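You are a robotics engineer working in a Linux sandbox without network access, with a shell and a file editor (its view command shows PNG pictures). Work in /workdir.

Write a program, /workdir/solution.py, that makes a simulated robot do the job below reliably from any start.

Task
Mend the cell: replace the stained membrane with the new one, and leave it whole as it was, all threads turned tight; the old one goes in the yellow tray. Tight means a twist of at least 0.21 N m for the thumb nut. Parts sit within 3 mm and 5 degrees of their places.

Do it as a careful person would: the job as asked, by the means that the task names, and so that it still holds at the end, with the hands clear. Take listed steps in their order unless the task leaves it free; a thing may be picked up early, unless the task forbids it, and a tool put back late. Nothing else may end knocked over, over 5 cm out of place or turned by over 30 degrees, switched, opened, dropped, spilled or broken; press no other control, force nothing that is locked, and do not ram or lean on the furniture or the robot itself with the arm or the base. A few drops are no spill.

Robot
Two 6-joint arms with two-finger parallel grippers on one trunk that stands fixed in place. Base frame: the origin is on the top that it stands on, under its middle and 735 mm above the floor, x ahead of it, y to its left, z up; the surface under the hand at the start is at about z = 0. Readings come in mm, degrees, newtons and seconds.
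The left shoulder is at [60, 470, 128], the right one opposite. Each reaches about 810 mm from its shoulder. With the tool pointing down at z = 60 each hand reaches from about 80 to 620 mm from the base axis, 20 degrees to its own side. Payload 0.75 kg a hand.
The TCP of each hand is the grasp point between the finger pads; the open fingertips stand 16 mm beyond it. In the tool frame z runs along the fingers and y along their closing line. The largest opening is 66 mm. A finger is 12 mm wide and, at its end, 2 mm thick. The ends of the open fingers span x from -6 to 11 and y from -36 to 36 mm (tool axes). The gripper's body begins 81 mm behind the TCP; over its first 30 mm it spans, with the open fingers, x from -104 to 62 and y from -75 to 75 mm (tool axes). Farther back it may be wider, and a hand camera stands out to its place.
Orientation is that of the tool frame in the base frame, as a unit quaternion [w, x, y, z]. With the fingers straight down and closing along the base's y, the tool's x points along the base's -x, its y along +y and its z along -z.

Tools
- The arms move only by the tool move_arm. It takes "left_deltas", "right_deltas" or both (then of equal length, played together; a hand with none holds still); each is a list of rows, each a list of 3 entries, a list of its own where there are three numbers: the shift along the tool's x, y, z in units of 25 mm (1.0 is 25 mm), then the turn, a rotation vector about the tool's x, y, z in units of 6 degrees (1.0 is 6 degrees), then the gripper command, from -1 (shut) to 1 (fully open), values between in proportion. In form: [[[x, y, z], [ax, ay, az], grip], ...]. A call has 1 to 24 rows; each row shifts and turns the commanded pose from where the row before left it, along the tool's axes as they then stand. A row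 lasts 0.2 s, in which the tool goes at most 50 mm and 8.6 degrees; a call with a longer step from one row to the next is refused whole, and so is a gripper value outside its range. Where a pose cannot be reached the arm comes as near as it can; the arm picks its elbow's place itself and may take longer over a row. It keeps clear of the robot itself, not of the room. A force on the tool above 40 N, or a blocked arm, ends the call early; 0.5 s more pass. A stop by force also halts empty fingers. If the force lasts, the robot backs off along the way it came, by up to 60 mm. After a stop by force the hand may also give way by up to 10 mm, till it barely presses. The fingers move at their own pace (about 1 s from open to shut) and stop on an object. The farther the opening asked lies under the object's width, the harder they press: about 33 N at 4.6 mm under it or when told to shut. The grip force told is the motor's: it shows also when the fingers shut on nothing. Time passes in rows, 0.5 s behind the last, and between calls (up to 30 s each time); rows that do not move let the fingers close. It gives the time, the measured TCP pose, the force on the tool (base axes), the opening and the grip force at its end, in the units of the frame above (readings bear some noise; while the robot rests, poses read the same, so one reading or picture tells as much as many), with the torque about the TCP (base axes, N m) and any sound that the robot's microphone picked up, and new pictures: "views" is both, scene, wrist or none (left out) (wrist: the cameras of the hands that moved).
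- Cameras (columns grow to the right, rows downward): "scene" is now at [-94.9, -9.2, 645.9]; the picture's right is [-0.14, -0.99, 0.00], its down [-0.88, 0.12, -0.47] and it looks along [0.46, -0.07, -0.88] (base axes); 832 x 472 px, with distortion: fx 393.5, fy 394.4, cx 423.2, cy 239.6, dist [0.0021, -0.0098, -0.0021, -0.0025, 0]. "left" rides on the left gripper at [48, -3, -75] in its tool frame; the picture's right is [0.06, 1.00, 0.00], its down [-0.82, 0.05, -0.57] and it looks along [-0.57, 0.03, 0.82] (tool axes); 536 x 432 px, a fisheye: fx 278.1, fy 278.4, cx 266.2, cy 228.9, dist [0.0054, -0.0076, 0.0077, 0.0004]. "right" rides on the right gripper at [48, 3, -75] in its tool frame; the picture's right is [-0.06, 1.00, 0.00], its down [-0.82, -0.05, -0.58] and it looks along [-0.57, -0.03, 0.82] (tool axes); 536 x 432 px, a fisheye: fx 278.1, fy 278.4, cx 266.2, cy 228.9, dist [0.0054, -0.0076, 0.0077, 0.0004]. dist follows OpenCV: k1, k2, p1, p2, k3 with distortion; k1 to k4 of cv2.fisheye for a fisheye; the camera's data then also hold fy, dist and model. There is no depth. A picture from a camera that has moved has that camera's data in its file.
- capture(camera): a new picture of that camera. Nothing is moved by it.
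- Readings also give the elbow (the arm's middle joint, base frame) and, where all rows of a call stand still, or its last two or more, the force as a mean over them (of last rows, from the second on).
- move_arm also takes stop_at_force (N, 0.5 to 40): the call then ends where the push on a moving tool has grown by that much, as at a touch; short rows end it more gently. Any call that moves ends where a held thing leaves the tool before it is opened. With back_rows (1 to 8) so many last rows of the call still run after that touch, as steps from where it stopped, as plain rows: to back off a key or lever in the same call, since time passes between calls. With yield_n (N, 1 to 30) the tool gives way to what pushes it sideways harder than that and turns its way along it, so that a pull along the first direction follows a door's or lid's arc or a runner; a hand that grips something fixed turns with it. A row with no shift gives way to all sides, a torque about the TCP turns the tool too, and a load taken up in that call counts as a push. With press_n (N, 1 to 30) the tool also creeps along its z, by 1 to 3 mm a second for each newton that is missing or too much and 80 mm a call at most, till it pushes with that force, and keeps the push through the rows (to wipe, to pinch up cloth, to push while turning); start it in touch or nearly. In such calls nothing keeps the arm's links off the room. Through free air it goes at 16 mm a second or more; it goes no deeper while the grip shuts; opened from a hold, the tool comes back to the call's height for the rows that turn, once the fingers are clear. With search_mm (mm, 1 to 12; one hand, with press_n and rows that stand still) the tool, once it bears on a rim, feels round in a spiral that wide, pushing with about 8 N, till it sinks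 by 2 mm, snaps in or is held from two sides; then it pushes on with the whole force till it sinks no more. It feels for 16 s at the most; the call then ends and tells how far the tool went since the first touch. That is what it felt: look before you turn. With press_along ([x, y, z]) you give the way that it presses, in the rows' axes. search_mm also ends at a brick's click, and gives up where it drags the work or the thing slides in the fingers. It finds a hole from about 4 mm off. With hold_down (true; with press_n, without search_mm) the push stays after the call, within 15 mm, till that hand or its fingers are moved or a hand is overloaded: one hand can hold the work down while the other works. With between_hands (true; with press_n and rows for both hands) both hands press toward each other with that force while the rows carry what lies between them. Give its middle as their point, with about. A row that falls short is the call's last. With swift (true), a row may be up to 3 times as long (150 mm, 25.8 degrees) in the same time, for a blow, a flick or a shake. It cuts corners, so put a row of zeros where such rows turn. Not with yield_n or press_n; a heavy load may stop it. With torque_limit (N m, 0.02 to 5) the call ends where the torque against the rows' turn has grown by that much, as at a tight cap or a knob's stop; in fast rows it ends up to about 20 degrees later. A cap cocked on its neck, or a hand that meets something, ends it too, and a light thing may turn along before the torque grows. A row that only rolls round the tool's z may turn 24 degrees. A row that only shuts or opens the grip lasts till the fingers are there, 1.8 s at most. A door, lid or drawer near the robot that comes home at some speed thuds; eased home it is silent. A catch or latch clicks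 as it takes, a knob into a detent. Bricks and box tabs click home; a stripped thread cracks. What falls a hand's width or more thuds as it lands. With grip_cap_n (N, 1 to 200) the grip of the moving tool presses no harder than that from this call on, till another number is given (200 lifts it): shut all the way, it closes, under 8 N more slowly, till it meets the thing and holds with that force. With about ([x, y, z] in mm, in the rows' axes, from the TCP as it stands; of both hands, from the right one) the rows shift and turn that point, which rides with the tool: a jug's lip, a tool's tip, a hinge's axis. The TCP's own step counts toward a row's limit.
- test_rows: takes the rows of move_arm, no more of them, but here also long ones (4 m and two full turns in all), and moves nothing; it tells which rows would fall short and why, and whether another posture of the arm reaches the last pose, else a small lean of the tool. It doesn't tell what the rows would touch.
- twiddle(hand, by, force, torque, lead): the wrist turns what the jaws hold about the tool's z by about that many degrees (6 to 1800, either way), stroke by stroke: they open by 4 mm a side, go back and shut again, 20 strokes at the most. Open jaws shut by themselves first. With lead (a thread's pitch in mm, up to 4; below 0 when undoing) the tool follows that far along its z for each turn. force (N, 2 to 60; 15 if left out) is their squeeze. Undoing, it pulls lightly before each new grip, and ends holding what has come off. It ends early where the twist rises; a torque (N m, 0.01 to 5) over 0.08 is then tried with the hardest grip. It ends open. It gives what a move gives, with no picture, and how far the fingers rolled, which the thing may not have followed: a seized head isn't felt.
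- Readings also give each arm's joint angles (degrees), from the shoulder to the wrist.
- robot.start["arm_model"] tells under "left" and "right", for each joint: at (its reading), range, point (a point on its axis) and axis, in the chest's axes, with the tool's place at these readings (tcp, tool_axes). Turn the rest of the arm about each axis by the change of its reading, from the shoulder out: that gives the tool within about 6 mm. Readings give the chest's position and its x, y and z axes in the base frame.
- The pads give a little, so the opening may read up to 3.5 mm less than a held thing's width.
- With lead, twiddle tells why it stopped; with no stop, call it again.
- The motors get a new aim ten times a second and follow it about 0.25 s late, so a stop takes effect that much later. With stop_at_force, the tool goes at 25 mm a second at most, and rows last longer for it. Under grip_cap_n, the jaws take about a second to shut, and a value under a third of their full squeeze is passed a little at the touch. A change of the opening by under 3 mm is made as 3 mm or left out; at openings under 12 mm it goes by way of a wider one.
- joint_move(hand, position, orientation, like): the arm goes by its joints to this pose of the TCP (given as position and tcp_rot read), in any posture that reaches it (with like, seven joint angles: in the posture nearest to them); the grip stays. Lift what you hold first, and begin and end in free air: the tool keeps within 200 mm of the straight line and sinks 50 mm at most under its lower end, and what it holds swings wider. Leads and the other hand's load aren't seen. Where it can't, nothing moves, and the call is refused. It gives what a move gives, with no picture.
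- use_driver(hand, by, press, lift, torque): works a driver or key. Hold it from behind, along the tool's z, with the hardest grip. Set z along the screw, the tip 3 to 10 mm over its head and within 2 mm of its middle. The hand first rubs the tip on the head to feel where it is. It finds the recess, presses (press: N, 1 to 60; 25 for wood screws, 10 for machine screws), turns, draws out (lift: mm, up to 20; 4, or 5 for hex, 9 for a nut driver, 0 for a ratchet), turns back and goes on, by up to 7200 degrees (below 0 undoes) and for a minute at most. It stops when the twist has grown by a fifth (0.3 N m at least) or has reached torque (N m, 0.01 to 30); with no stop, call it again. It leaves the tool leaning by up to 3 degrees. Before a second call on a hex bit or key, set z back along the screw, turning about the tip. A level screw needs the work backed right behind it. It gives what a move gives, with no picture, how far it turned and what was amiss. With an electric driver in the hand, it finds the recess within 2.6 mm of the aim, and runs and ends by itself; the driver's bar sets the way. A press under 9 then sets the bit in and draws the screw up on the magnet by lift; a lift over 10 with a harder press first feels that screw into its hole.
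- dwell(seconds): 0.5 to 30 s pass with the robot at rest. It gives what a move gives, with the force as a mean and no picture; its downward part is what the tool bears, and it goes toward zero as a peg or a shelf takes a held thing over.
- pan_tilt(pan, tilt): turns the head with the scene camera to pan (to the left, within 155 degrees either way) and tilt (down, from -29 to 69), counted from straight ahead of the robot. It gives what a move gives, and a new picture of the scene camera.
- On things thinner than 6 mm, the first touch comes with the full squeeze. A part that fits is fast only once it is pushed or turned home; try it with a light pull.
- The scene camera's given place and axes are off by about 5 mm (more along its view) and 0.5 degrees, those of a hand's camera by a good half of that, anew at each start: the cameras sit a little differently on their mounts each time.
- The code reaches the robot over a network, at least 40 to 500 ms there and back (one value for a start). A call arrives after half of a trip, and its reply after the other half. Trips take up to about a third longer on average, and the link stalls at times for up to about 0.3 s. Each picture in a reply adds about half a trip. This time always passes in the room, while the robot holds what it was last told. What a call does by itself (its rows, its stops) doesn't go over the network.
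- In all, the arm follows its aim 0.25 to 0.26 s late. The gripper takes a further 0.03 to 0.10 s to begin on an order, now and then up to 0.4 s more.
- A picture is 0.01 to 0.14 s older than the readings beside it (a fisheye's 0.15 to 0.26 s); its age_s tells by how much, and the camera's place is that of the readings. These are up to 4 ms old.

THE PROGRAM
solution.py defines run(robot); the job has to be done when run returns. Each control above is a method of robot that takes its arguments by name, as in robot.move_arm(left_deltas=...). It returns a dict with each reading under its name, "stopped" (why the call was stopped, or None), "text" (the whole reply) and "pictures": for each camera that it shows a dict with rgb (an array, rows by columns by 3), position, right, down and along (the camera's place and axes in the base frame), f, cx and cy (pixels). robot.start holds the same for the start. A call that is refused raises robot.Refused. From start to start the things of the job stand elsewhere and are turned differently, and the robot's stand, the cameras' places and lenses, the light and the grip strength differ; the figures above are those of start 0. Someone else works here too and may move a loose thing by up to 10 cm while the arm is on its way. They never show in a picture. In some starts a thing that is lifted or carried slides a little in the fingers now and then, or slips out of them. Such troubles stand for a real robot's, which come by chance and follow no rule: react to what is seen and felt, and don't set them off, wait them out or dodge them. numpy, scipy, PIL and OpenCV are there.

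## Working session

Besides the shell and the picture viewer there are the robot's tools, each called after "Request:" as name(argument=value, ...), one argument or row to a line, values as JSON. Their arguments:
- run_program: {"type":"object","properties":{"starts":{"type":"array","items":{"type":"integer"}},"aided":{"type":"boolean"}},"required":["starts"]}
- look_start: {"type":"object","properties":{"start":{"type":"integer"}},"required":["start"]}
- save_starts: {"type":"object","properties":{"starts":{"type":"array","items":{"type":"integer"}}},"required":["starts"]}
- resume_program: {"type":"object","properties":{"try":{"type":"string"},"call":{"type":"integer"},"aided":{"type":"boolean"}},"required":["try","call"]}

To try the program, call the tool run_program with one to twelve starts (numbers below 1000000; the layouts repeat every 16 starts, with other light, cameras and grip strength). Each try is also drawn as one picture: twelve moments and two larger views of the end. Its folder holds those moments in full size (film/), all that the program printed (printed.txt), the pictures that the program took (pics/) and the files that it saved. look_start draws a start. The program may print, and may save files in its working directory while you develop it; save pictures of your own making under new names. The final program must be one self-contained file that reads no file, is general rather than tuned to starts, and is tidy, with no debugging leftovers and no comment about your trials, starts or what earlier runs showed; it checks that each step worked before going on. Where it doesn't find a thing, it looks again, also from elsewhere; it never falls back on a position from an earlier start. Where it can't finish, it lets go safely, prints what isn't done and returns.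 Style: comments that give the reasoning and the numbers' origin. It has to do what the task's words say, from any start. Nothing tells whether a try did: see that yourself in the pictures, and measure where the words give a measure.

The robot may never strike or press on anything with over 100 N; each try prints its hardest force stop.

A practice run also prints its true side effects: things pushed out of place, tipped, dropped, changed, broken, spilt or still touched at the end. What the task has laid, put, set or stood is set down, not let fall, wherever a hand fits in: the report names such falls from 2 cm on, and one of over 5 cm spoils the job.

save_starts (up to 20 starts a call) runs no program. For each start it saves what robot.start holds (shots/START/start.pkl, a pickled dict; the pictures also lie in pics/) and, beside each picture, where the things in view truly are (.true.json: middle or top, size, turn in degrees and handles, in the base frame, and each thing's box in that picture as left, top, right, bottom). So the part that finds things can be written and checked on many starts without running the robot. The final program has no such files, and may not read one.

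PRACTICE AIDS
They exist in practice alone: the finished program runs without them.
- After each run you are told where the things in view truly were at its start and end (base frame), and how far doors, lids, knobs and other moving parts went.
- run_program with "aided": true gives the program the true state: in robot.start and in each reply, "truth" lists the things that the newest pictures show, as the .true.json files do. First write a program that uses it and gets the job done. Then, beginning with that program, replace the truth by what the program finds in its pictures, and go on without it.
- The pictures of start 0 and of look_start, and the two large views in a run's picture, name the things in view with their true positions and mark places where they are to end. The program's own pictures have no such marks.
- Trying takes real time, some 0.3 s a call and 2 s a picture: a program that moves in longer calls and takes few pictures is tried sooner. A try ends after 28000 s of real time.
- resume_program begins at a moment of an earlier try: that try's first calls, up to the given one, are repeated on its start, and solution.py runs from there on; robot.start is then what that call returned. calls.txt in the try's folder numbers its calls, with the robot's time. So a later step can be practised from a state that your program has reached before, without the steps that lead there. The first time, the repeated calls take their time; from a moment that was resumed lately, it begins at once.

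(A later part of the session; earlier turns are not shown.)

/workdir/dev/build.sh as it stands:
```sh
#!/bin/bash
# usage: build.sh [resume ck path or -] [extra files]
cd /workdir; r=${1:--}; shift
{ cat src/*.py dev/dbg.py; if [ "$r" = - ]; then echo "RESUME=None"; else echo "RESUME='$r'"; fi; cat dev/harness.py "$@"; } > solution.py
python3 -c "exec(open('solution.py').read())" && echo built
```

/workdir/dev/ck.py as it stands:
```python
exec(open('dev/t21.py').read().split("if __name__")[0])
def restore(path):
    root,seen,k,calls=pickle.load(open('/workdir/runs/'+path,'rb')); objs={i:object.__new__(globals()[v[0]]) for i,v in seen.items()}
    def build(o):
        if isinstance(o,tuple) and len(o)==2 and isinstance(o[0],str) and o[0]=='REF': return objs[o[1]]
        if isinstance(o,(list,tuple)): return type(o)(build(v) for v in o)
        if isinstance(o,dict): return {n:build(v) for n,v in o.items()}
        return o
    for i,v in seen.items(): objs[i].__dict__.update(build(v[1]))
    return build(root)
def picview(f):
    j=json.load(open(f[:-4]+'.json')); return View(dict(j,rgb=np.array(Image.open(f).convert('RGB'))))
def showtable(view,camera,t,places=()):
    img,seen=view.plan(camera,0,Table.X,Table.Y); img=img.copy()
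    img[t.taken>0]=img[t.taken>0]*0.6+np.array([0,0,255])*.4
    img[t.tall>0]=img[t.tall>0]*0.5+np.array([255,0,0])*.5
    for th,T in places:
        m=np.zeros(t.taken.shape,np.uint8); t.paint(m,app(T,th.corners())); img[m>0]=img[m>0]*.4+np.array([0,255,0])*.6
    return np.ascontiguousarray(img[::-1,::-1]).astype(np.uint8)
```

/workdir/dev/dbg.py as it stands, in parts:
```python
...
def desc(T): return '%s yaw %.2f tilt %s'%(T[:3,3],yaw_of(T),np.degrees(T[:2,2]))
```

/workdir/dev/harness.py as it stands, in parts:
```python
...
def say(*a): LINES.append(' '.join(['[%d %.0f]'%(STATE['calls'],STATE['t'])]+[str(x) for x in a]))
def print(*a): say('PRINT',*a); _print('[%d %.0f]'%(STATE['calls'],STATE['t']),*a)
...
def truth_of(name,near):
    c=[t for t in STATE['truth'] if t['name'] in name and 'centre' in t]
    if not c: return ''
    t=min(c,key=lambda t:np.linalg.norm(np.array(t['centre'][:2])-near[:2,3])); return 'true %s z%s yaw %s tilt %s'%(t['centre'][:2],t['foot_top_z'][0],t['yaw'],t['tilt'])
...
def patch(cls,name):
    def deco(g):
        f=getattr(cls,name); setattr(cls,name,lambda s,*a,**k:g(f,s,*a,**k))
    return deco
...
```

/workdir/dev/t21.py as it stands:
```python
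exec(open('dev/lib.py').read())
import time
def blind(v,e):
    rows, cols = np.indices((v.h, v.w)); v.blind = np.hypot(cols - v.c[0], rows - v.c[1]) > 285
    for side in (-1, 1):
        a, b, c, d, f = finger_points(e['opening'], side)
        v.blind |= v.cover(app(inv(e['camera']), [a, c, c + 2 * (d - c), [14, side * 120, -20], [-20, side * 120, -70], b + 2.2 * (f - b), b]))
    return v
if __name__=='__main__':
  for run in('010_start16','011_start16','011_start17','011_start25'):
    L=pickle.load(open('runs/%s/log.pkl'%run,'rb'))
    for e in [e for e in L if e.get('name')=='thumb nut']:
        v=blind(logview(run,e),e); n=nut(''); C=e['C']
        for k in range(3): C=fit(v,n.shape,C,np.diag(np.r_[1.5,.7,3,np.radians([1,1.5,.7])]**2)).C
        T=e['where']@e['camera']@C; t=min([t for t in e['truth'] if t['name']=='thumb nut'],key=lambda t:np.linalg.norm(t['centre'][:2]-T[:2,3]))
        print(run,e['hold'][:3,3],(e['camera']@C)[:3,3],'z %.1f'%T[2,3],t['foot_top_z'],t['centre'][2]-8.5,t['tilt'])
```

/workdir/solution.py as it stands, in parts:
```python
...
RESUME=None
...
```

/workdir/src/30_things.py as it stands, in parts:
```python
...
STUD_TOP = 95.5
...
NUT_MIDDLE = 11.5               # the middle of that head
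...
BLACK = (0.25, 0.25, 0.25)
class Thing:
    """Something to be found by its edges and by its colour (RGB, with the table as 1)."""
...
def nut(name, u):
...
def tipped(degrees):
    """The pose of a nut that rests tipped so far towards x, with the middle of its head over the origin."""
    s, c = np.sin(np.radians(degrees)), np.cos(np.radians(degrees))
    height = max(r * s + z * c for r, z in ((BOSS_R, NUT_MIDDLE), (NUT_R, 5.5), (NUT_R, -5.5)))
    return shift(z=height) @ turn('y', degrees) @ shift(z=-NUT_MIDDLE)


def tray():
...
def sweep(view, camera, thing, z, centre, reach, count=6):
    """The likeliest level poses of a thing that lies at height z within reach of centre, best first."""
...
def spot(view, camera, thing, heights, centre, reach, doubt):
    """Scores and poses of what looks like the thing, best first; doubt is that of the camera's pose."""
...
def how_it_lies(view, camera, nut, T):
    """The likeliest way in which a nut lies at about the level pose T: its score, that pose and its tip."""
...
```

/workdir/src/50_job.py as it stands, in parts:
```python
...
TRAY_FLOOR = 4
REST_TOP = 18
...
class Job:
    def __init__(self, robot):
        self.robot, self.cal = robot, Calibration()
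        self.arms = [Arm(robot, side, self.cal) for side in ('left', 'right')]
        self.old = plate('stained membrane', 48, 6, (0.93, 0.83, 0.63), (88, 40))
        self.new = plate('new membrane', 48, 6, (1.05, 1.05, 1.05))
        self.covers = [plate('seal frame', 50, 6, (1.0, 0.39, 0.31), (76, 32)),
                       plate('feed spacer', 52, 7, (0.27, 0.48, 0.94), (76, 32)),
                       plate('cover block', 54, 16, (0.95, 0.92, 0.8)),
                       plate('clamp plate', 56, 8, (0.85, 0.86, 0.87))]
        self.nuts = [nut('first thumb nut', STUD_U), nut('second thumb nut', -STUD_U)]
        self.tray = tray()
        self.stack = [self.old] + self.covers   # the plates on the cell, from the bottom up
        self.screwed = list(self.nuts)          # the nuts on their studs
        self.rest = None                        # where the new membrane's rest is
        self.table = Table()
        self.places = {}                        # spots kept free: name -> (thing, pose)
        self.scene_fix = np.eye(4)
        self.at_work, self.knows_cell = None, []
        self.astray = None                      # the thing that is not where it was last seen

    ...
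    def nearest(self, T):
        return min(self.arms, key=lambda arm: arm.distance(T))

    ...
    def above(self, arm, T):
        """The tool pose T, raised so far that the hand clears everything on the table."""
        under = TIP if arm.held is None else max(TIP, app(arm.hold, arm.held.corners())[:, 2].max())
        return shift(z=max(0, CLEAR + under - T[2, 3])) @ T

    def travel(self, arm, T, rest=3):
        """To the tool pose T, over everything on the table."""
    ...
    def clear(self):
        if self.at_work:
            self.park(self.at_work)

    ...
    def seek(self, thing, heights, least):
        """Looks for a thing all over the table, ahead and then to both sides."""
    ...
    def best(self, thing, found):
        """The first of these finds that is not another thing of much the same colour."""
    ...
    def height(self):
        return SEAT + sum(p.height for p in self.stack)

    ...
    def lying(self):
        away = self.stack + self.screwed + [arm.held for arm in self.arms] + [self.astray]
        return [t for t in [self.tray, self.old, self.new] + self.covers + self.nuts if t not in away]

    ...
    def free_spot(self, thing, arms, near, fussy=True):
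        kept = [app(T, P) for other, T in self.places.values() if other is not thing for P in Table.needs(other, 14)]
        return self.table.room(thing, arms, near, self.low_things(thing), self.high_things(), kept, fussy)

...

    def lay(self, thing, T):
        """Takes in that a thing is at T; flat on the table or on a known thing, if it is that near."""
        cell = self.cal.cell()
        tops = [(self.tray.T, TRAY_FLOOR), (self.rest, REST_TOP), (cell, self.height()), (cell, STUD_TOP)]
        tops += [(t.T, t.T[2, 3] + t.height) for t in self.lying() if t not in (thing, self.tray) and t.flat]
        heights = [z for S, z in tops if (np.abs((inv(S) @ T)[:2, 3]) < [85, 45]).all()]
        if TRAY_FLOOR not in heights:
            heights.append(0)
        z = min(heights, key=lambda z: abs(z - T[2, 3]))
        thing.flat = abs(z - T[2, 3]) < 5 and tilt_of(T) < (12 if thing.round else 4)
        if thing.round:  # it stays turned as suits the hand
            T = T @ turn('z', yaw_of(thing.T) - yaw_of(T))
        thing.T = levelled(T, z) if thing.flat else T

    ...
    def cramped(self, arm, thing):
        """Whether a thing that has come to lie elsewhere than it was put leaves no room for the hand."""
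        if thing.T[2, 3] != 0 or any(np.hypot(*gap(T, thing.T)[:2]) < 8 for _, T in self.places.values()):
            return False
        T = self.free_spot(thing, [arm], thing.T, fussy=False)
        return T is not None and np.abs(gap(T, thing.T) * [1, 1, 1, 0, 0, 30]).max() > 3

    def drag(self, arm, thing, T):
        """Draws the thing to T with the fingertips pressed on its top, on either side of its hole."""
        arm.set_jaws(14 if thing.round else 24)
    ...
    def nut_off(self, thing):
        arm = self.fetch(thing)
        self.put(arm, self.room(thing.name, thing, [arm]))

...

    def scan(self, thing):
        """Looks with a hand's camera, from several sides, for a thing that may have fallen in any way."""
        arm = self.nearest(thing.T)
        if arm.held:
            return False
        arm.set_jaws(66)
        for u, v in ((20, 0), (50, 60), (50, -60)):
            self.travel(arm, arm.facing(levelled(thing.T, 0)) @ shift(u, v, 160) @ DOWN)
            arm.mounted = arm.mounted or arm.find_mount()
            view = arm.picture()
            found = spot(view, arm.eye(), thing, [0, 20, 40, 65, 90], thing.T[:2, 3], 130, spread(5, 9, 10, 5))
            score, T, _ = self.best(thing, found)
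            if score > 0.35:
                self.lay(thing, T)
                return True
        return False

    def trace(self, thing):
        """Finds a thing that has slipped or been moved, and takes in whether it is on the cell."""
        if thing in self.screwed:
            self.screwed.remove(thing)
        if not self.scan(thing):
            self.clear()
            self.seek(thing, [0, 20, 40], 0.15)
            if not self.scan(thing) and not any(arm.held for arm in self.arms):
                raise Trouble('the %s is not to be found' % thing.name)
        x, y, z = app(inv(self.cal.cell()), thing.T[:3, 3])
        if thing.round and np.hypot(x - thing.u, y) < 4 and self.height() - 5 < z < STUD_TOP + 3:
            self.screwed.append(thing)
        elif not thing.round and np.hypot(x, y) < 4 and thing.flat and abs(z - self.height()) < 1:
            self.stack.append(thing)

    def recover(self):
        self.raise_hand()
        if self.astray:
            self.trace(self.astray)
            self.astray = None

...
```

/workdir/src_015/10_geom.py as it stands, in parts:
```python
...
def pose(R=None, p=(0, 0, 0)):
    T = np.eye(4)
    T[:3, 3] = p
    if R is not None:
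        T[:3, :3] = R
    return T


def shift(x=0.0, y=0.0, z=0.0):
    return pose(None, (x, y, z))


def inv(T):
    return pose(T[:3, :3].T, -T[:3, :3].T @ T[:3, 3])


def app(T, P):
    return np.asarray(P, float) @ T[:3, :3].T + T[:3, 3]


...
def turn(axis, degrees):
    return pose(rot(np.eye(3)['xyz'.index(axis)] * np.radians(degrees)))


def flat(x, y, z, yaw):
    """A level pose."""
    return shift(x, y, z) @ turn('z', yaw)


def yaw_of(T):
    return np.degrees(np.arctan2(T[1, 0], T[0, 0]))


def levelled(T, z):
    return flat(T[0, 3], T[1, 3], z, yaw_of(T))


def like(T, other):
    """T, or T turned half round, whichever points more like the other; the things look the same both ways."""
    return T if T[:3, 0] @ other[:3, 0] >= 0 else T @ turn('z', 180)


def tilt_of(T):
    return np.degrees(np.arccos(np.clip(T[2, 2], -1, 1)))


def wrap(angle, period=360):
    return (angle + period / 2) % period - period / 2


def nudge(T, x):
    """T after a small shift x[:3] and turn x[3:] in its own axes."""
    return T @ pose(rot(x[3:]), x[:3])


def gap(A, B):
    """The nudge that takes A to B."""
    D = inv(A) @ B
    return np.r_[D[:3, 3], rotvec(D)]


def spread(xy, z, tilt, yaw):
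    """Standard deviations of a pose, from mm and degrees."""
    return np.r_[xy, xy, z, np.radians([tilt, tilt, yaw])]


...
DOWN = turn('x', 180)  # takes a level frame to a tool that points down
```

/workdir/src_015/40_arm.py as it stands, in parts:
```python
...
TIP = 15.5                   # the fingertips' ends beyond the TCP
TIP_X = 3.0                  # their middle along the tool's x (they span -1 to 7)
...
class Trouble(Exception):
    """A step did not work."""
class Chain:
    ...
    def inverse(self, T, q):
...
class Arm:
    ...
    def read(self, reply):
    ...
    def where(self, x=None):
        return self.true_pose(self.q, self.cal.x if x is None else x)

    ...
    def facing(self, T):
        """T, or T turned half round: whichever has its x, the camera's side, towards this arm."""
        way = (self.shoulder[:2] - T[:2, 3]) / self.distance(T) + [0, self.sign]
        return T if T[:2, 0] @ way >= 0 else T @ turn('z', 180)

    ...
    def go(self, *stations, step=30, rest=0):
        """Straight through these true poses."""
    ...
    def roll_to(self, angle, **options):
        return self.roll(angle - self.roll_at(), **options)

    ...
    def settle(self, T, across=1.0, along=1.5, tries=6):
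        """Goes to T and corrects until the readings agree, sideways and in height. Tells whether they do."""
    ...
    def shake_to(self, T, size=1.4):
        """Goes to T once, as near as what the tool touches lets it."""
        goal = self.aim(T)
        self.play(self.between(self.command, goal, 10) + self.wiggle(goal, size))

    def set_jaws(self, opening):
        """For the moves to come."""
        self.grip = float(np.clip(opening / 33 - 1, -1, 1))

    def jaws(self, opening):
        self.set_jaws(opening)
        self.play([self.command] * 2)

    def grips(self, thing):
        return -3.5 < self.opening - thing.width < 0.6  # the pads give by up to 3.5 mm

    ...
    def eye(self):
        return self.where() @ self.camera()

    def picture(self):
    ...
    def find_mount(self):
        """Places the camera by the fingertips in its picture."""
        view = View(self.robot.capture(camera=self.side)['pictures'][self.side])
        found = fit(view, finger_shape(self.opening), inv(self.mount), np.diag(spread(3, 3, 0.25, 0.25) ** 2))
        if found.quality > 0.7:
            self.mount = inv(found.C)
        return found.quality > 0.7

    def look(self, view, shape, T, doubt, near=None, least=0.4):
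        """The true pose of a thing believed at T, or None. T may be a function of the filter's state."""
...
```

```bash
cd /workdir; python3 - <<'EOF'
import re
p='src/50_job.py'; s=open(p).read()

s=s.replace('''    def lay(self, thing, T):
        """Takes in that a thing is at T; flat on the table or on a known thing, if it is that near."""
        cell = self.cal.cell()
        tops = [(self.tray.T, TRAY_FLOOR), (self.rest, REST_TOP), (cell, self.height()), (cell, STUD_TOP)]
        tops += [(t.T, t.T[2, 3] + t.height) for t in self.lying() if t not in (thing, self.tray) and t.flat]
        heights = [z for S, z in tops if (np.abs((inv(S) @ T)[:2, 3]) < [85, 45]).all()]
        if TRAY_FLOOR not in heights:
            heights.append(0)
        z = min(heights, key=lambda z: abs(z - T[2, 3]))
''','''    def tops(self, thing, T, margin=0):
        """The heights of what the thing could lie on at T, or within the margin of it."""
        cell = self.cal.cell()
        tops = [(self.tray.T, TRAY_FLOOR), (self.rest, REST_TOP), (cell, self.height()), (cell, STUD_TOP)]
        tops += [(t.T, t.T[2, 3] + t.height) for t in self.lying() if t not in (thing, self.tray) and t.flat]
        heights = {z for S, z in tops if (np.abs((inv(S) @ T)[:2, 3]) - margin < [85, 45]).all()}
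        return heights if TRAY_FLOOR in heights and not margin else heights | {0}

    def lay(self, thing, T):
        """Takes in that a thing is at T; flat on the table or on a known thing, if it is that near."""
        z = min(self.tops(thing, T), key=lambda z: abs(z - T[2, 3]))
''')

s=s.replace('''        T = self.free_spot(thing, [arm], thing.T, fussy=False)
        return T is not None and np.abs(gap(T, thing.T) * [1, 1, 1, 0, 0, 30]).max() > 3
''','''        T = self.free_spot(thing, [arm], thing.T, fussy=False)
        if T is not None and thing.round:  # it can be taken from any side
            thing.T = pose(T[:3, :3], thing.T[:3, 3])
        return T is not None and np.abs(gap(T, thing.T) * [1, 1, 1, 0, 0, 30]).max() > 3
''')

old=s[s.index("    def scan(self, thing):"):s.index("        x, y, z = app(inv(self.cal.cell()), thing.T[:3, 3])")]
new='''    def make_out_plate(self, arm, thing, view):
        found = spot(view, arm.eye(), thing, [0, 20, 40, 65, 90], thing.T[:2, 3], 130, spread(5, 9, 10, 5))
        score, T, _ = self.best(thing, found)
        if score > 0.35:
            self.lay(thing, T)
        return score > 0.35

    def make_out_nut(self, arm, thing, view):
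        found = [how_it_lies(view, arm.eye(), thing, T) for z in self.tops(thing, thing.T, 130)
                 for T in sweep(view, arm.eye(), thing, z, thing.T[:2, 3], 130, 4) if z in self.tops(thing, T)]
        score, T, tip = self.best(thing, sorted(found, key=lambda f: -f[0]))
        if score > 13:  # a nut scores about 20, other dark things under 10
            thing.T, thing.tip, thing.flat = T, tip, True
        return score > 13

    def scan(self, thing):
        """Looks with a hand's camera, from several sides, for a thing that may have fallen in any way."""
        arm = self.nearest(thing.T)
        if arm.held:
            return False
        arm.set_jaws(66)
        make_out = self.make_out_nut if thing.round else self.make_out_plate
        for u, v in ((30, 0), (50, 60), (50, -60)):
            self.travel(arm, arm.facing(levelled(thing.T, 0)) @ shift(u, v, 150) @ DOWN)
            arm.mounted = arm.mounted or arm.find_mount()
            if make_out(arm, thing, arm.picture()):
                return True
        return False

    def locate(self, thing):
        if not self.scan(thing):
            self.clear()
            self.seek(thing, [0, 20, 40], 0.15)
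            if not self.scan(thing) and not any(arm.held for arm in self.arms):
                raise Trouble('the %s is not to be found' % thing.name)

    def turn_over(self, thing):
        """Takes a fallen nut and sets it down with the hand leaning, which turns it towards upright.

        The gripper's body lets the hand lean by 45 degrees with its camera low, and by 35 the other way.
        A nut that is upside down falls back unless it gets both, so it is first brought to a free spot.
        """
        arm = self.nearest(thing.T)
        hand = Thing('leaning hand', 230, 90, 0, BLACK)
        S = self.free_spot(hand, [arm], flat(*thing.T[:2, 3], 0, 65 * arm.sign) @ shift(50), fussy=False)
        if S is None:
            raise Trouble('there is no room to turn the %s over' % thing.name)
        S = S @ shift(-50)  # the hand leans along its x
        lean, turned = 0, 45
        if thing.tip == 180:
            lean, turned = (35, 80) if np.linalg.norm(gap(S, thing.T)[:3]) < 12 else (0, 0)
            thing.T = pose((S if lean else S @ turn('z', 180))[:3, :3], thing.T[:3, 3])
        N = thing.T @ tipped(thing.tip)
        G = pose(thing.T[:3, :3], app(N, [0, 0, NUT_MIDDLE])) @ turn('y', lean) @ turn('z', 180)
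        G = G @ shift(-TIP_X, 0, TIP - 3.5) @ DOWN
        arm.set_jaws(50)
        arm.roll_to(0)
        self.travel(arm, G @ shift(z=-45))
        seen = arm.look(arm.picture(), thing.shape, N, spread(3, 3, 3, 3))
        if seen is None:
            raise Trouble('the %s has rolled on' % thing.name)
        N, G = (shift(*(seen - N)[:2, 3]) @ T for T in (N, G))
        arm.go(G @ shift(z=-3), step=8)
        arm.settle(G, across=2.0, along=1.0)
        arm.jaws(0)
        if not arm.grips(thing):
            raise Trouble('the fingers have missed the ' + thing.name)
        P = S @ turn('z', 180) @ tipped(thing.tip - turned) @ inv(N) @ arm.where()
        arm.go(self.above(arm, G), step=10)
        arm.roll_to(0)
        self.travel(arm, shift(z=20) @ P)
        arm.settle(shift(z=6) @ P, across=3, along=2, tries=3)
        arm.shake_to(shift(z=-2) @ P)
        arm.jaws(50)
        thing.T = S
        arm.go(P @ shift(z=-50), step=10)

    def trace(self, thing):
        """Finds a thing that has slipped or been moved, and takes in whether it is on the cell."""
        if thing in self.screwed:
            self.screwed.remove(thing)
        self.locate(thing)
        for _ in range(6):  # from upside down it takes four rounds
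            if thing.tip:
                self.turn_over(thing)
                self.locate(thing)
        if thing.tip:
            raise Trouble('the %s does not come to lie upright' % thing.name)
'''
s=s.replace(old,new)
open(p,'w').write(s)
EOF
cat dev/t33.py; cat dev/x2.py; cat runs/017_start1/printed.txt runs/017_start5/printed.txt runs/017_start9/printed.txt; ls runs/017_start*/ck_*
```

```text
exec(open('dev/ck.py').read())
ims=[]
for s,f,ck in ((1,'127_left','f_103'),(1,'207_right','s_174'),(5,'126_left','f_100'),(5,'214_right','s_178'),(9,'130_left','f_103'),(1,'106_left','f_85'),(1,'187_right','s_156')):
    job=restore('017_start%d/ck_%s.pkl'%(s,ck)); arm=job.arms[f.endswith('right')]; v=picview('runs/017_start%d/pics/%s.png'%(s,f)); v=blind(v,dict(opening=arm.opening,camera=arm.camera()))
    n=nut('n',0); t=time.time()
    r=[how_it_lies(v,arm.eye(),n,T) for T in sweep(v,arm.eye(),n,0,arm.where()[:2,3],130)]
    print(s,f,['%.0f %d %s %.0f'%(x[0],x[2],x[1][:2,3].round(),yaw_of(x[1])) for x in r],'%.1fs'%(time.time()-t))
    _,T,tip=max(r,key=lambda x:x[0]); C=inv(arm.eye())@T@tipped(tip)
    im=draw(v,C,n.shape,5); p=(v.px(C[:3,3])*5).astype(int); ims.append(im[max(0,p[1]-180):p[1]+180,p[0]-180:p[0]+180])
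save('pics/m.png',ims,4)
LAST=9
def refresh(job):
    t=tray(); job.tray.paint,job.tray.tone=t.paint,t.tone
@patch(_Job,'drag')
def _(f,s,arm,thing,T):
    say('  drag',thing.name,desc(thing.T),'->',desc(T)); STATE['all']=True
    try: f(s,arm,thing,T)
    finally: STATE['all']=False
@patch(Arm,'play')
def _(f,s,poses,**k):
    r=f(s,poses,**k)
    if STATE.get('all'): say('    play',len(poses),desc(s.where()),'F',s.force,'open',s.opening)
    return r
drop 20 [([-6.0, 4.0, 9.0], 0)]
drop 35 [([-16.0, 4.0, 14.0], 90)]
drop 114 [([-1.0, 3.0, 9.0], 0)]
drop 114 [([15.0, 40.0, 9.0], 180)]
drop 20 [([3.0, 1.0, 9.0], 0)]
drop 35 [([42.0, -12.0, 9.0], 180)]
drop 114 [([4.0, -17.0, 9.0], 0)]
drop 114 []
drop 20 [([-1.0, 5.0, 9.0], 0)]
drop 35 [([34.0, -15.0, 9.0], 180)]
drop 114 []
runs/017_start1/ck_f_103.pkl
runs/017_start1/ck_f_85.pkl
runs/017_start1/ck_s_156.pkl
runs/017_start1/ck_s_174.pkl
runs/017_start5/ck_f_100.pkl
runs/017_start5/ck_f_82.pkl
runs/017_start5/ck_s_154.pkl
runs/017_start5/ck_s_178.pkl
runs/017_start9/ck_f_103.pkl
runs/017_start9/ck_f_84.pkl
runs/017_start9/ck_s_158.pkl
```

```bash
cd /workdir; python3 - <<'EOF'
p='src/50_job.py'; s=open(p).read()
s=s.replace('''        thing.flat = abs(z - T[2, 3]) < 5 and tilt_of(T) < (12 if thing.round else 4)
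        if thing.round:  # it stays turned as suits the hand
            T = T @ turn('z', yaw_of(thing.T) - yaw_of(T))
''','''        thing.flat = abs(z - T[2, 3]) < 5 and tilt_of(T) < 4
''')
s=s.replace('''        if thing.round:
            T = T @ turn('z', yaw_of(thing.T) - yaw_of(T))
''','''        if thing.round:  # it stays turned as suits the hand
            T = turned_like(T, thing.T)
''')
s=s.replace("            thing.T = pose(T[:3, :3], thing.T[:3, 3])\n","            thing.T = turned_like(thing.T, T)\n")
s=s.replace("            thing.T, thing.tip, thing.flat = T, tip, True\n","            thing.T, thing.tip = T if tip % 180 else turned_like(T, thing.T), tip\n")
s=s.replace("            thing.T = pose((S if lean else S @ turn('z', 180))[:3, :3], thing.T[:3, 3])\n","            thing.T = turned_like(thing.T, S if lean else S @ turn('z', 180))\n")
open(p,'w').write(s)
p='src/10_geom.py'; s=open(p).read()
old=s[s.index("def like(T, other):"):s.index("def tilt_of")]
s=s.replace(old,'''def turned_like(T, other):
    return T @ turn('z', yaw_of(other) - yaw_of(T))


''')
old=s[s.index("def wrap("):s.index("def nudge")]
s=s.replace(old,'')
open(p,'w').write(s)
EOF
grep -n "like(\|wrap(" src/*.py dev/harness.py dev/dbg.py
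cat > dev/x4.py <<'EOF'
def refresh(job):
    t=tray(); job.tray.paint,job.tray.tone=t.paint,t.tone
    for t in [job.tray,job.old,job.new]+job.covers+job.nuts: t.tip=0
    for n in job.nuts:
        m=nut(n.name,n.u); n.shape,n.paint,n.marks=m.shape,m.paint,m.marks
_hil=how_it_lies
def how_it_lies(*a):
    r=_hil(*a); say('    lies %.1f'%r[0],desc(r[1]),r[2],truth_of('thumb nut',r[1])); return r
@patch(_Job,'turn_over')
def _(f,s,thing):
    say('  turn_over',thing.tip,desc(thing.T)); _print('turn_over',thing.tip,thing.T[:2,3].round(),STATE['calls']); STATE['all']=True
    try: f(s,thing)
    finally: STATE['all']=False
@patch(Arm,'play')
def _(f,s,poses,**k):
    r=f(s,poses,**k)
    if STATE.get('all'): say('    play',len(poses),s.where()[:3,3].round(1),'axis',s.where()[:3,2],'q',np.degrees(s.q).round(),'F',s.force,'open',s.opening)
    return r
def experiment(job):
    n=job.nuts['ck_s' in RESUME]
    n.T=job.places[n.name][1]; job.astray=n
    for k in range(3):
        try: job.recover(); break
        except Trouble as e: print('Trouble',e)
    job.nut_off(n); job.clear(); print('done')
EOF
dev/build.sh 017_start1/ck_f_103.pkl dev/x4.py
```

```text
src/10_geom.py:48:def turned_like(T, other):
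src/20_vision.py:45:        d = np.concatenate([m, np.ones_like(m[..., :1])], -1)
src/20_vision.py:88:        P = app(inv(camera), np.stack([X, Y, np.full_like(X, z)], -1))
src/30_things.py:53:        hidden, hole = np.zeros_like(view.blind), np.full_like(view.blind, not self.round)
src/50_job.py:230:            T = turned_like(T, thing.T)
src/50_job.py:308:            thing.T = turned_like(thing.T, T)
src/50_job.py:643:            thing.T, thing.tip = T if tip % 180 else turned_like(T, thing.T), tip
src/50_job.py:682:            thing.T = turned_like(thing.T, S if lean else S @ turn('z', 180))
built
```

Request:
resume_program(
  try="017_start1",
  call=103,
  aided=true,
)

```text
start 1: the program ran to its end; ended at 357 s after 64 calls; force stops 0; side effects: none; picture: runs/018_start1/film.png
truly, at the start (base frame, mm): new membrane middle [93.0, 150.0, 21.0], turned -86.0 degrees; seal frame middle [260.0, 35.0, 51.0], turned -90.0 degrees; feed spacer middle [260.0, 35.0, 57.0], turned -90.0 degrees; cover block middle [260.0, 35.0, 69.0], turned -90.0 degrees; clamp plate middle [260.0, 35.0, 81.0], turned -90.0 degrees; thumb nut middle [260.0, 87.0, 93.0], turned -90.0 degrees; thumb nut middle [260.0, -17.0, 93.0], turned -90.0 degrees; stained membrane middle [260.0, 35.0, 45.0], turned -90.0 degrees; yellow tray inside top [180.0, -200.0, 4.0], turned -90.0 degrees; cell leaflet middle [454.0, 35.0, 133.0], turned -90.0 degrees; tray middle [180.0, -200.0, 14.0], turned -90.0 degrees; membrane rest middle [93.0, 150.0, 9.0], turned -86.0 degrees; model leaflet middle [570.0, -291.0, 133.0], turned 0.0 degrees; box leaflet middle [570.0, 361.0, 133.0], turned -180.0 degrees; oxygen stem middle [332.0, -500.0, 53.0], turned 90.0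 degrees; oxygen stem middle [395.0, -500.0, 53.0], turned 90.0 degrees
truly, at the end (base frame, mm): new membrane middle [93.0, 150.0, 21.0], turned -86.0 degrees; seal frame middle [260.0, 35.0, 51.0], turned -90.0 degrees; feed spacer middle [260.0, 35.0, 57.0], turned -90.0 degrees; cover block middle [260.0, 35.0, 69.0], turned -90.0 degrees; clamp plate middle [260.0, 35.0, 81.0], turned -90.0 degrees; thumb nut middle [250.0, 212.0, 9.0], turned -34.0 degrees; thumb nut middle [260.0, -17.0, 93.0], turned -90.0 degrees; stained membrane middle [260.0, 35.0, 45.0], turned -90.0 degrees; yellow tray inside top [180.0, -200.0, 4.0], turned -90.0 degrees; oxygen stem middle [205.0, -500.0, 53.0], turned 90.0 degrees; oxygen stem middle [268.0, -500.0, 53.0], turned 90.0 degrees; oxygen stem middle [332.0, -500.0, 53.0], turned 90.0 degrees; tray middle [180.0, -200.0, 14.0], turned -90.0 degrees; oxygen stem middle [395.0, -500.0, 53.0], turned 90.0 degrees; spacer tube middle [202.0, -580.0, 44.0], turned 0.0 degrees; membrane rest middle [93.0, 150.0, 9.0], turned -86.0 degrees
truly, parts that move: brown sample box right front ear turns from 90 (shut) to 0 (open) degrees: -0 at the start, -0 to -0 on the way, -0 at the end; brown sample box inner wall turns from 90 (shut) to 0 (open) degrees: 0 at the start, 0 to 0 on the way, 0 at the end
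turn_over 90 [234. 218.] 107
turn_over 46 [232. 219.] 124
[167 356] done
```

```bash
cd /workdir; cut -c1-220 runs/018_start1/log.txt | head -120
```

```text
[103 0] RECOVER after 
[104 213]   jaws 48.3 -> 48.3 0.0 at [254.3 232.8 123.4] F [-1.8  1.9 -0.9] Mz 0.01
[107 216]     lies 24.1 [234.48 217.59   0.  ] yaw 158.28 tilt [0. 0.] 90 true [236.0, 216.0] z-5.0 yaw -113.0 tilt 90
[107 216]     lies 3.6 [260.95 134.12   0.  ] yaw -5.92 tilt [0. 0.] 90 true [236.0, 216.0] z-5.0 yaw -113.0 tilt 90
[107 216]     lies 9.3 [248.04  82.79   0.  ] yaw -70.63 tilt [0. 0.] 46 true [260.0, -17.0] z85.0 yaw -90.0 tilt 0
[107 216]     lies 3.7 [262.7  120.55   0.  ] yaw -98.01 tilt [0. 0.] 90 true [236.0, 216.0] z-5.0 yaw -113.0 tilt 90
[107 216]   turn_over 90 [234.48 217.59   0.  ] yaw 158.28 tilt [0. 0.]
[108 223]     play 2 [252.5 244.1 154.6] axis [ 0.01 -0.01 -1.  ] q [ 49. -11. 116.   2.  74.  -1.] F [-1.8  2.4 -3.6] open 50.1
[108 223]   roll -42 -> 0.7 at [252.5 244.1 154.6] F [-1.8  2.4 -3.6] Mz -0.06 open 50.1
[110 230]     play 28 [230.3 222.5  71.2] axis [-0.  0. -1.] q [  55.   -3.  125.    2.   58. -148.] F [ 0.3 -1.4  3.7] open 50.1
[111 230]   look thing OK q 0.57 n 69 chi 0 [-0.4 -0.1  0.6] [ 1.1  1.  -0. ] [244.6 213.6  14.6]
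[112 233]     play 6 [231.7 220.6  28.2] axis [-0.    0.01 -1.  ] q [  55.    3.  128.    2.   49. -148.] F [ 1.5 -0.3  3.1] open 50.1
[113 236]     play 12 [232.  219.6  27. ] axis [ 0.    0.01 -1.  ] q [  55.    3.  128.    2.   49. -148.] F [ 2.6 -2.  -2.7] open 50.1
[113 236]   settle True 1 err [-0.9 -0.6 -0.8] [-0.3  0.1  0.2] trim [-1.4  0.2 -0.1] [-0.  -0.1  0.1]
[114 237]     play 2 [232.2 219.1  27.1] axis [ 0.  0. -1.] q [  55.    3.  128.    2.   49. -148.] F [ 2.4 -4.  -0.1] open 26.4
[114 237]   jaws 0 -> 26.4 33.5 at [232.2 219.1  27.1] F [ 2.4 -4.  -0.1] Mz -0.03
[115 240]     play 11 [231.9 219.1 134.5] axis [ 0. -0. -1.] q [  55.   -8.  117.    2.   70. -148.] F [-0.2 -0.1 -5.7] open 26.4
[116 242]     play 7 [232.3 218.4 135.9] axis [ 0.01 -0.   -1.  ] q [ 55.  -8. 117.   2.  70.  -1.] F [ 0.1  0.4 -3.7] open 26.4
[116 242]   roll -148 -> 0.6 at [232.3 218.4 135.9] F [ 0.1  0.4 -3.7] Mz -0.1 open 26.4
[117 246]     play 14 [229.1 228.9  44.4] axis [-0.31 -0.64 -0.71] q [  25.    3.  140.   62.   55. -134.] F [-2.4  0.1  3.2] open 26.4
[118 249]     play 12 [233.  226.5  33.7] axis [-0.3  -0.64 -0.71] q [  26.    5.  139.   63.   54. -137.] F [ 4.9 -1.5 -4.3] open 26.4
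[119 252]     play 12 [229.6 227.2  31.3] axis [-0.3  -0.64 -0.7 ] q [  26.    6.  140.   64.   54. -139.] F [-5.1  1.8  0.9] open 26.4
[119 252]   settle True 2 err [ 2.1  0.6 -0.6] [ 0.3 -0.1  0.4] trim [-2.7  1.4 -2.7] [-0.   0.   0.1]
[120 255]     play 12 [230.7 226.2  25.4] axis [-0.3  -0.64 -0.7 ] q [  25.    7.  140.   65.   53. -140.] F [ 2.5 -0.8  1. ] open 26.4
[121 256]     play 2 [230.2 227.2  24.2] axis [-0.3  -0.64 -0.71] q [  26.    7.  140.   65.   53. -140.] F [-2.3  1.4 -1. ] open 50.4
[121 256]   jaws 50 -> 50.4 0.2 at [230.2 227.2  24.2] F [-2.3  1.4 -1. ] Mz -0.06
[122 258]     play 6 [246.9 258.6  62.7] axis [-0.29 -0.64 -0.71] q [  18.    0.  138.   55.   61. -134.] F [-2.1 -0.8 -6.8] open 50.4
[124 261]     lies 20.9 [232.27 219.35   0.  ] yaw -114.95 tilt [0. 0.] 46 true [232.0, 220.0] z-8.0 yaw -49.0 tilt 48
[124 261]     lies 4.2 [260.73 136.67   0.  ] yaw -3.70 tilt [0. 0.] 90 true [232.0, 220.0] z-8.0 yaw -49.0 tilt 48
[124 261]     lies 2.5 [262.71 130.61   0.  ] yaw -0.01 tilt [0. 0.] 180 true [232.0, 220.0] z-8.0 yaw -49.0 tilt 48
[124 261]     lies 4.4 [246.5   86.59   0.  ] yaw -53.51 tilt [0. 0.] 90 true [260.0, -17.0] z85.0 yaw -90.0 tilt 0
[124 261]   turn_over 46 [232.27 219.35   0.  ] yaw -114.95 tilt [0. 0.]
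[125 268]     play 3 [241.6 249.7 156.6] axis [ 0.02 -0.01 -1.  ] q [ 50. -13. 118.   2.  74.  -1.] F [-1.4  2.3 -1.2] open 50.1
[125 268]   roll -66 -> 0.7 at [241.6 249.7 156.6] F [-1.4  2.3 -1.2] Mz -0.08 open 50.1
[126 272]     play 17 [228.1 219.8  68.2] axis [-0.    0.01 -1.  ] q [ 55.  -2. 125.   2.  57. -61.] F [ 0.3 -0.9  3.7] open 50.1
[127 272]   look thing OK q 0.61 n 63 chi 0 [ 0.8 -0.3  0.4] [0.  1.1 0. ] [235.2 226.2   5.8]
[128 275]     play 6 [228.2 219.7  26.8] axis [-0.  0. -1.] q [ 55.   3. 128.   2.  49. -61.] F [0.5 0.  2.3] open 50.1
[129 278]     play 12 [229.  216.8  25.5] axis [ 0.  0. -1.] q [ 56.   4. 128.   2.  48. -60.] F [ 0.6 -1.3 -1.7] open 50.1
[129 278]   settle True 1 err [ 1.4 -0.8  0.6] [-0.1  0.   0. ] trim [-2.7  1.4 -2.7] [-0.   0.   0.1]
[130 279]     play 2 [229.6 217.2  25.6] axis [ 0.    0.01 -1.  ] q [ 55.   4. 128.   2.  49. -61.] F [0.7 0.  0. ] open 26.4
[130 279]   jaws 0 -> 26.4 32.4 at [229.6 217.2  25.6] F [0.7 0.  0. ] Mz -0.04
[131 282]     play 11 [228.9 217.  131.5] axis [-0. -0. -1.] q [ 55.  -7. 118.   2.  70. -61.] F [ 0.4  0.5 -5.8] open 26.4
[132 283]     play 3 [229.2 216.4 132.9] axis [ 0.   -0.01 -1.  ] q [ 55.  -8. 118.   2.  70.  -1.] F [ 0.6 -1.  -3. ] open 26.4
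[132 283]   roll -61 -> 0.5 at [229.2 216.4 132.9] F [ 0.6 -1.  -3. ] Mz -0.09 open 26.4
[133 287]     play 14 [227.1 230.   38. ] axis [-0.31 -0.64 -0.71] q [  25.    4.  140.   62.   54. -135.] F [-2.   0.3  2.8] open 26.4
[134 290]     play 12 [230.2 226.7  27.7] axis [-0.3  -0.64 -0.71] q [  26.    6.  140.   64.   53. -139.] F [ 1.1  0.  -2.8] open 26.4
[134 290]   settle True 1 err [ 0.2  0.5 -0.3] [0.1 0.1 0.3] trim [-2.7  1.4 -2.7] [-0.   0.   0.1]
[135 293]     play 12 [229.9 226.   22.7] axis [-0.3  -0.64 -0.7 ] q [  26.    8.  140.   66.   53. -141.] F [ 0.  -0.4  3.6] open 26.4
[136 295]     play 2 [229.8 226.8  22. ] axis [-0.3  -0.64 -0.71] q [  26.    8.  140.   65.   52. -141.] F [-0.8  0.8  1.5] open 50.4
[136 295]   jaws 50 -> 50.4 0.0 at [229.8 226.8  22. ] F [-0.8  0.8  1.5] Mz -0.05
[137 297]     play 6 [246.3 258.   59.5] axis [-0.3  -0.64 -0.71] q [  18.    1.  138.   55.   61. -135.] F [-1.  -0.5 -6.7] open 50.4
[139 299]     lies 18.4 [231.89 221.38   0.  ] yaw 0.02 tilt [0. 0.] 0 true [231.0, 221.0] z0.0 yaw -59.0 tilt 0
[139 299]     lies 4.0 [260.29 135.5    0.  ] yaw -7.29 tilt [0. 0.] 90 true [231.0, 221.0] z0.0 yaw -59.0 tilt 0
[139 299]     lies 4.6 [270.4  131.34   0.  ] yaw -85.02 tilt [0. 0.] 46 true [231.0, 221.0] z0.0 yaw -59.0 tilt 0
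[139 299]     lies 3.3 [263.27 129.76   0.  ] yaw 0.02 tilt [0. 0.] 180 true [231.0, 221.0] z0.0 yaw -59.0 tilt 0
[141 306]   spot first thumb nut 0.73 (0.11) [232.1 220.9   1.3] yaw -0.0 z 0 true [231.0, 221.0] z0.0 yaw -59.0 tilt 0
[141 306]   look thing OK q 0.86 n 50 chi 0 [ 0.3 -0.2  0.3] [-0.   0.1  0. ] [232.3 221.1   0.1]
[143 314]   settle True 1 err [ 0.7 -0.7 -0. ] [-0.1 -0.1  0.1] trim [-2.7  1.4 -2.7] [-0.   0.   0.1]
[147 321]   spot first thumb nut 0.68 (0.11) [232.4 231.6   1. ] yaw -0.0 z 0 true [231.0, 231.0] z0.0 yaw -59.0 tilt 0
[147 321]   look thing OK q 0.85 n 50 chi 0 [ 0.2 -0.2  0.2] [0.  0.1 0. ] [232.7 231.7   0.1]
[149 324]   look thing OK q 0.85 n 50 chi 0 [-0.   0.3  0.1] [ 0.1 -0.1  0. ] [232.4 231.8   0.1]
[151 326]   look thing OK q 0.75 n 50 chi 0 [-0.1  0.4 -0.1] [ 0.1 -0.2 -0. ] [232.1 231.7  -0. ]
[153 332]   settle True 1 err [ 1.5 -0.4 -0.5] [-0.  -0.1  0.3] trim [-2.7  1.4 -2.7] [-0.   0.   0.1]
[154 333]   jaws 0 -> 26.4 32.9 at [230.3 231.9  23. ] F [ 0.1 -2.3  0.7] Mz 0.03
[156 335]   measure first thumb nut OK q 0.68 m 0.00 [-0.1 -0.1 -0.3] [ 0.2 -1.2 -0. ] at [229.7 233.1  37.7] true [229.0, 233.0] z38.0 yaw -59.0 tilt 0
[157 335]   room first thumb nut [252. 212.] 90
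[159 340]   measure first thumb nut OK q 0.72 m 0.00 [0.1 0.  0.2] [ 0.3 -0.4  0. ] at [251.5 213.3  31.4] true [251.0, 213.0] z31.0 yaw -34.0 tilt 1
[161 345]   settle True 1 err [ 1.  -1.4  0.4] [-0.6 -0.3 -0.1] trim [-2.7  1.4 -2.7] [-0.   0.   0.1]
[162 348]   lower 1 [0.2 1.2 0.1] [-0.1  0.1 -0.2] F [ 0.2 -3.  -0.6]
[164 350]   jaws 38 -> 38.4 0.1 at [250.  212.2  23.2] F [-0.2 -0.2  0.6] Mz 0.05
[166 353]   look thing OK q 0.82 n 50 chi 0 [-0.3 -0.   0.2] [ 0.1 -0.1  0. ] [250.9 212.    0.2]
[167 356] PRINT done
```

View /workdir/runs/018_start1/film.png

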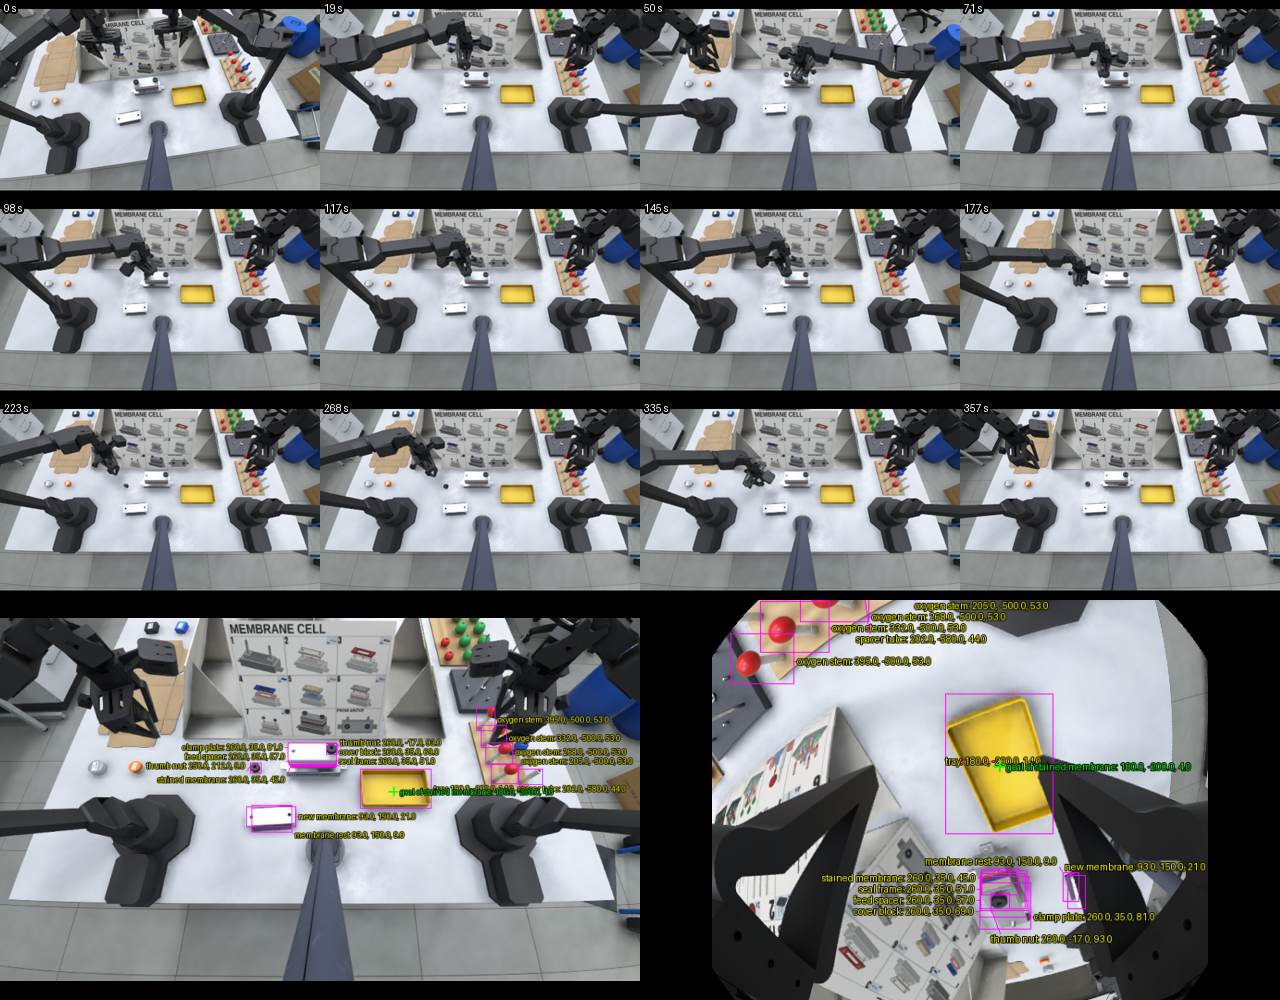

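```bash
cd /workdir; cat > dev/t34.py <<'EOF'
exec(open('dev/ck.py').read())
job=restore('017_start1/ck_f_103.pkl'); arm=job.arms[0]
print(np.degrees(arm.chain.limits).round())
for d in (220,300,400,480,545):
    row=[]
    for phi in (20,30,45,60,80,100,110):
        p=arm.shoulder[:2]+d*np.array([np.cos(-1.2),np.sin(-1.2)]); yaw=np.degrees(-1.2)+180-phi
        out=[]
        for lean,half in ((45,0),(35,180)):
            q=arm.q.copy()
            for l in np.linspace(0,lean,8):
                q=arm.chain.inverse(flat(*p,15,yaw)@turn('y',l)@shift(0,0,12)@DOWN,q)
            q=np.degrees(q); out.append('%4.0f %3.0f %4.0f'%(q[3],q[4],q[5]+half))
        row.append(' /'.join(out))
    print(d,' | '.join(row))
EOF
python3 dev/t34.py
```

```text
[[-175.  175.]
 [-104.   70.]
 [   2.  178.]
 [-175.  175.]
 [-105.  126.]
 [-175.  175.]]
220   95  34 -139 /  67  24   79 |   82  42 -141 /  64  33   68 |   67  50 -144 /  56  42   57 |   56  56 -146 /  49  50   49 |   44  64 -149 /  39  58   41 |   34  72 -153 /  31  65   34 |   30  75 -155 /  27  68   30
300  112  28 -143 /  75  19   78 |   94  35 -139 /  69  27   72 |   75  45 -137 /  60  38   64 |   62  53 -138 /  51  47   57 |   48  64 -141 /  41  58   49 |   37  75 -145 /  32  67   41 |   32  79 -148 /  28  72   36
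400  108  23 -133 /  63  18   95 |   91  30 -127 /  61  26   86 |   74  42 -125 /  55  37   76 |   61  53 -126 /  48  48   69 |   49  67 -130 /  40  62   59 |   39  81 -135 /  32  74   49 |   34  87 -139 /  29  80   44
480   93  20 -115 /  46  21  113 |   81  29 -112 /  50  28  100 |   67  42 -113 /  48  40   88 |   58  55 -115 /  44  52   78 |   47  72 -120 /  38  67   68 |   39  89 -126 /  32  82   57 |   36  97 -130 /  29  89   52
545   74  20  -94 /  35  26  126 |   69  29  -97 /  41  33  112 |   61  44 -101 /  42  45   97 |   54  58 -105 /  40  57   87 |   46  78 -111 /  36  75   76 |   41 100 -114 /  32  94   66 |   41 116 -112 /  31 106   63
```

```bash
cd /workdir; python3 - <<'EOF'
p='src/50_job.py'; s=open(p).read()
old=s[s.index("    def turn_over(self, thing):"):s.index("        lean, turned = 0, 45")]
new='''    def turn_over(self, arm, thing, S):
        """Takes a fallen nut and sets it down at S, leaning along its x, which turns the nut towards upright.

        The gripper's body lets the hand lean by 45 degrees with its camera low, and by 35 the other way.
        A nut that is upside down falls back unless it gets both, so it is first brought to S as it is.
        """
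'''
s=s.replace(old,new)
old=s[s.index("    def trace(self, thing):"):s.index("        x, y, z = app(inv(self.cal.cell()), thing.T[:3, 3])")]
new='''    def set_upright(self, thing):
        arm = self.nearest(thing.T)
        # Leaning straight towards the shoulder would stretch the wrist out.
        x, y = arm.shoulder[:2] - thing.T[:2, 3]
        near = flat(*thing.T[:2, 3], 0, np.degrees(np.arctan2(y, x)) - 65 * arm.sign)
        S = self.free_spot(Thing('leaning hand', 230, 90, 0, BLACK), [arm], near @ shift(50), fussy=False)
        if S is None:
            raise Trouble('there is no room to turn the %s over' % thing.name)
        for _ in range(6):  # from upside down it takes four rounds
            self.turn_over(arm, thing, S @ shift(-50))
            self.locate(thing)
            if not thing.tip:
                return
        raise Trouble('the %s does not come to lie upright' % thing.name)

    def trace(self, thing):
        """Finds a thing that has slipped or been moved, and takes in whether it is on the cell."""
        if thing in self.screwed:
            self.screwed.remove(thing)
        self.locate(thing)
        if thing.tip:
            self.set_upright(thing)
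'''
s=s.replace(old,new)
s=s.replace('''        arm.set_jaws(50)
        arm.roll_to(0)
        self.travel(arm, G @ shift(z=-45))
''','''        arm.set_jaws(50)
        arm.roll_to(0)  # from where the short way round never crosses the wrist's stop
        self.travel(arm, G @ shift(z=-45))
''')
open(p,'w').write(s)
p='dev/x4.py'; s=open(p).read()
s=s.replace("def _(f,s,thing):","def _(f,s,arm,thing,S):").replace("try: f(s,thing)","try: f(s,arm,thing,S)")
open(p,'w').write(s)
EOF
dev/build.sh 017_start1/ck_s_174.pkl dev/x4.py
```

```text
built
```

Request:
resume_program(
  try="017_start1",
  call=174,
  aided=true,
)

```text
start 1: the program ran to its end; ended at 413 s after 24 calls; force stops 0; side effects: none; picture: runs/019_start1/film.png
truly, at the start (base frame, mm): new membrane middle [93.0, 150.0, 21.0], turned -86.0 degrees; seal frame middle [260.0, 35.0, 51.0], turned -90.0 degrees; feed spacer middle [260.0, 35.0, 57.0], turned -90.0 degrees; cover block middle [260.0, 35.0, 69.0], turned -90.0 degrees; clamp plate middle [260.0, 35.0, 81.0], turned -90.0 degrees; thumb nut middle [260.0, 87.0, 93.0], turned -90.0 degrees; thumb nut middle [260.0, -17.0, 93.0], turned -90.0 degrees; stained membrane middle [260.0, 35.0, 45.0], turned -90.0 degrees; yellow tray inside top [180.0, -200.0, 4.0], turned -90.0 degrees; cell leaflet middle [454.0, 35.0, 133.0], turned -90.0 degrees; tray middle [180.0, -200.0, 14.0], turned -90.0 degrees; membrane rest middle [93.0, 150.0, 9.0], turned -86.0 degrees; model leaflet middle [570.0, -291.0, 133.0], turned 0.0 degrees; box leaflet middle [570.0, 361.0, 133.0], turned -180.0 degrees; oxygen stem middle [332.0, -500.0, 53.0], turned 90.0 degrees; oxygen stem middle [395.0, -500.0, 53.0], turned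 90.0 degrees
truly, at the end (base frame, mm): new membrane middle [93.0, 150.0, 21.0], turned -86.0 degrees; seal frame middle [260.0, 35.0, 51.0], turned -90.0 degrees; feed spacer middle [260.0, 35.0, 57.0], turned -90.0 degrees; cover block middle [260.0, 35.0, 69.0], turned -90.0 degrees; clamp plate middle [260.0, 35.0, 81.0], turned -90.0 degrees; thumb nut middle [236.0, 216.0, 14.0], turned -113.0 degrees; thumb nut middle [68.0, -136.0, 9.0], turned 84.0 degrees; stained membrane middle [260.0, 35.0, 45.0], turned -90.0 degrees; yellow tray inside top [180.0, -200.0, 4.0], turned -90.0 degrees; tray middle [180.0, -200.0, 14.0], turned -90.0 degrees; membrane rest middle [93.0, 150.0, 9.0], turned -86.0 degrees; desiccant pot middle [250.0, 570.0, 10.0], turned 175.0 degrees; oxygen stem middle [205.0, -500.0, 53.0], turned 90.0 degrees; brown sample box right front ear middle [406.0, 514.0, 2.0], turned to -0.0 degrees (shut 90.0, open 0.0); oxygen stem middle [268.0, -500.0, 53.0], turned 90.0 degrees; cell leaflet middle [454.0, 35.0, 133.0], turned -90.0 degrees
truly, parts that move: brown sample box right front ear turns from 90 (shut) to 0 (open) degrees: -0 at the start, -0 to -0 on the way, -0 at the end
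[178 359] Trouble there is no room to turn the second thumb nut over
[182 371] Trouble there is no room to turn the second thumb nut over
[186 382] Trouble there is no room to turn the second thumb nut over
EXC in experiment
    job.nut_off(n); job.clear(); print('done')
    ~~~~~~~~~~~^^^
  File "solution.py", line 1474, in nut_off
    arm = self.fetch(thing)
  File "solution.py", line 1303, in fetch
    take(arm, thing)
    ~~~~^^^^^^^^^^^^
  File "solution.py", line 1274, in take_from_table
    raise Trouble('the %s has been moved' % thing.name)
<run_path>.Trouble: the second thumb nut has been moved
```

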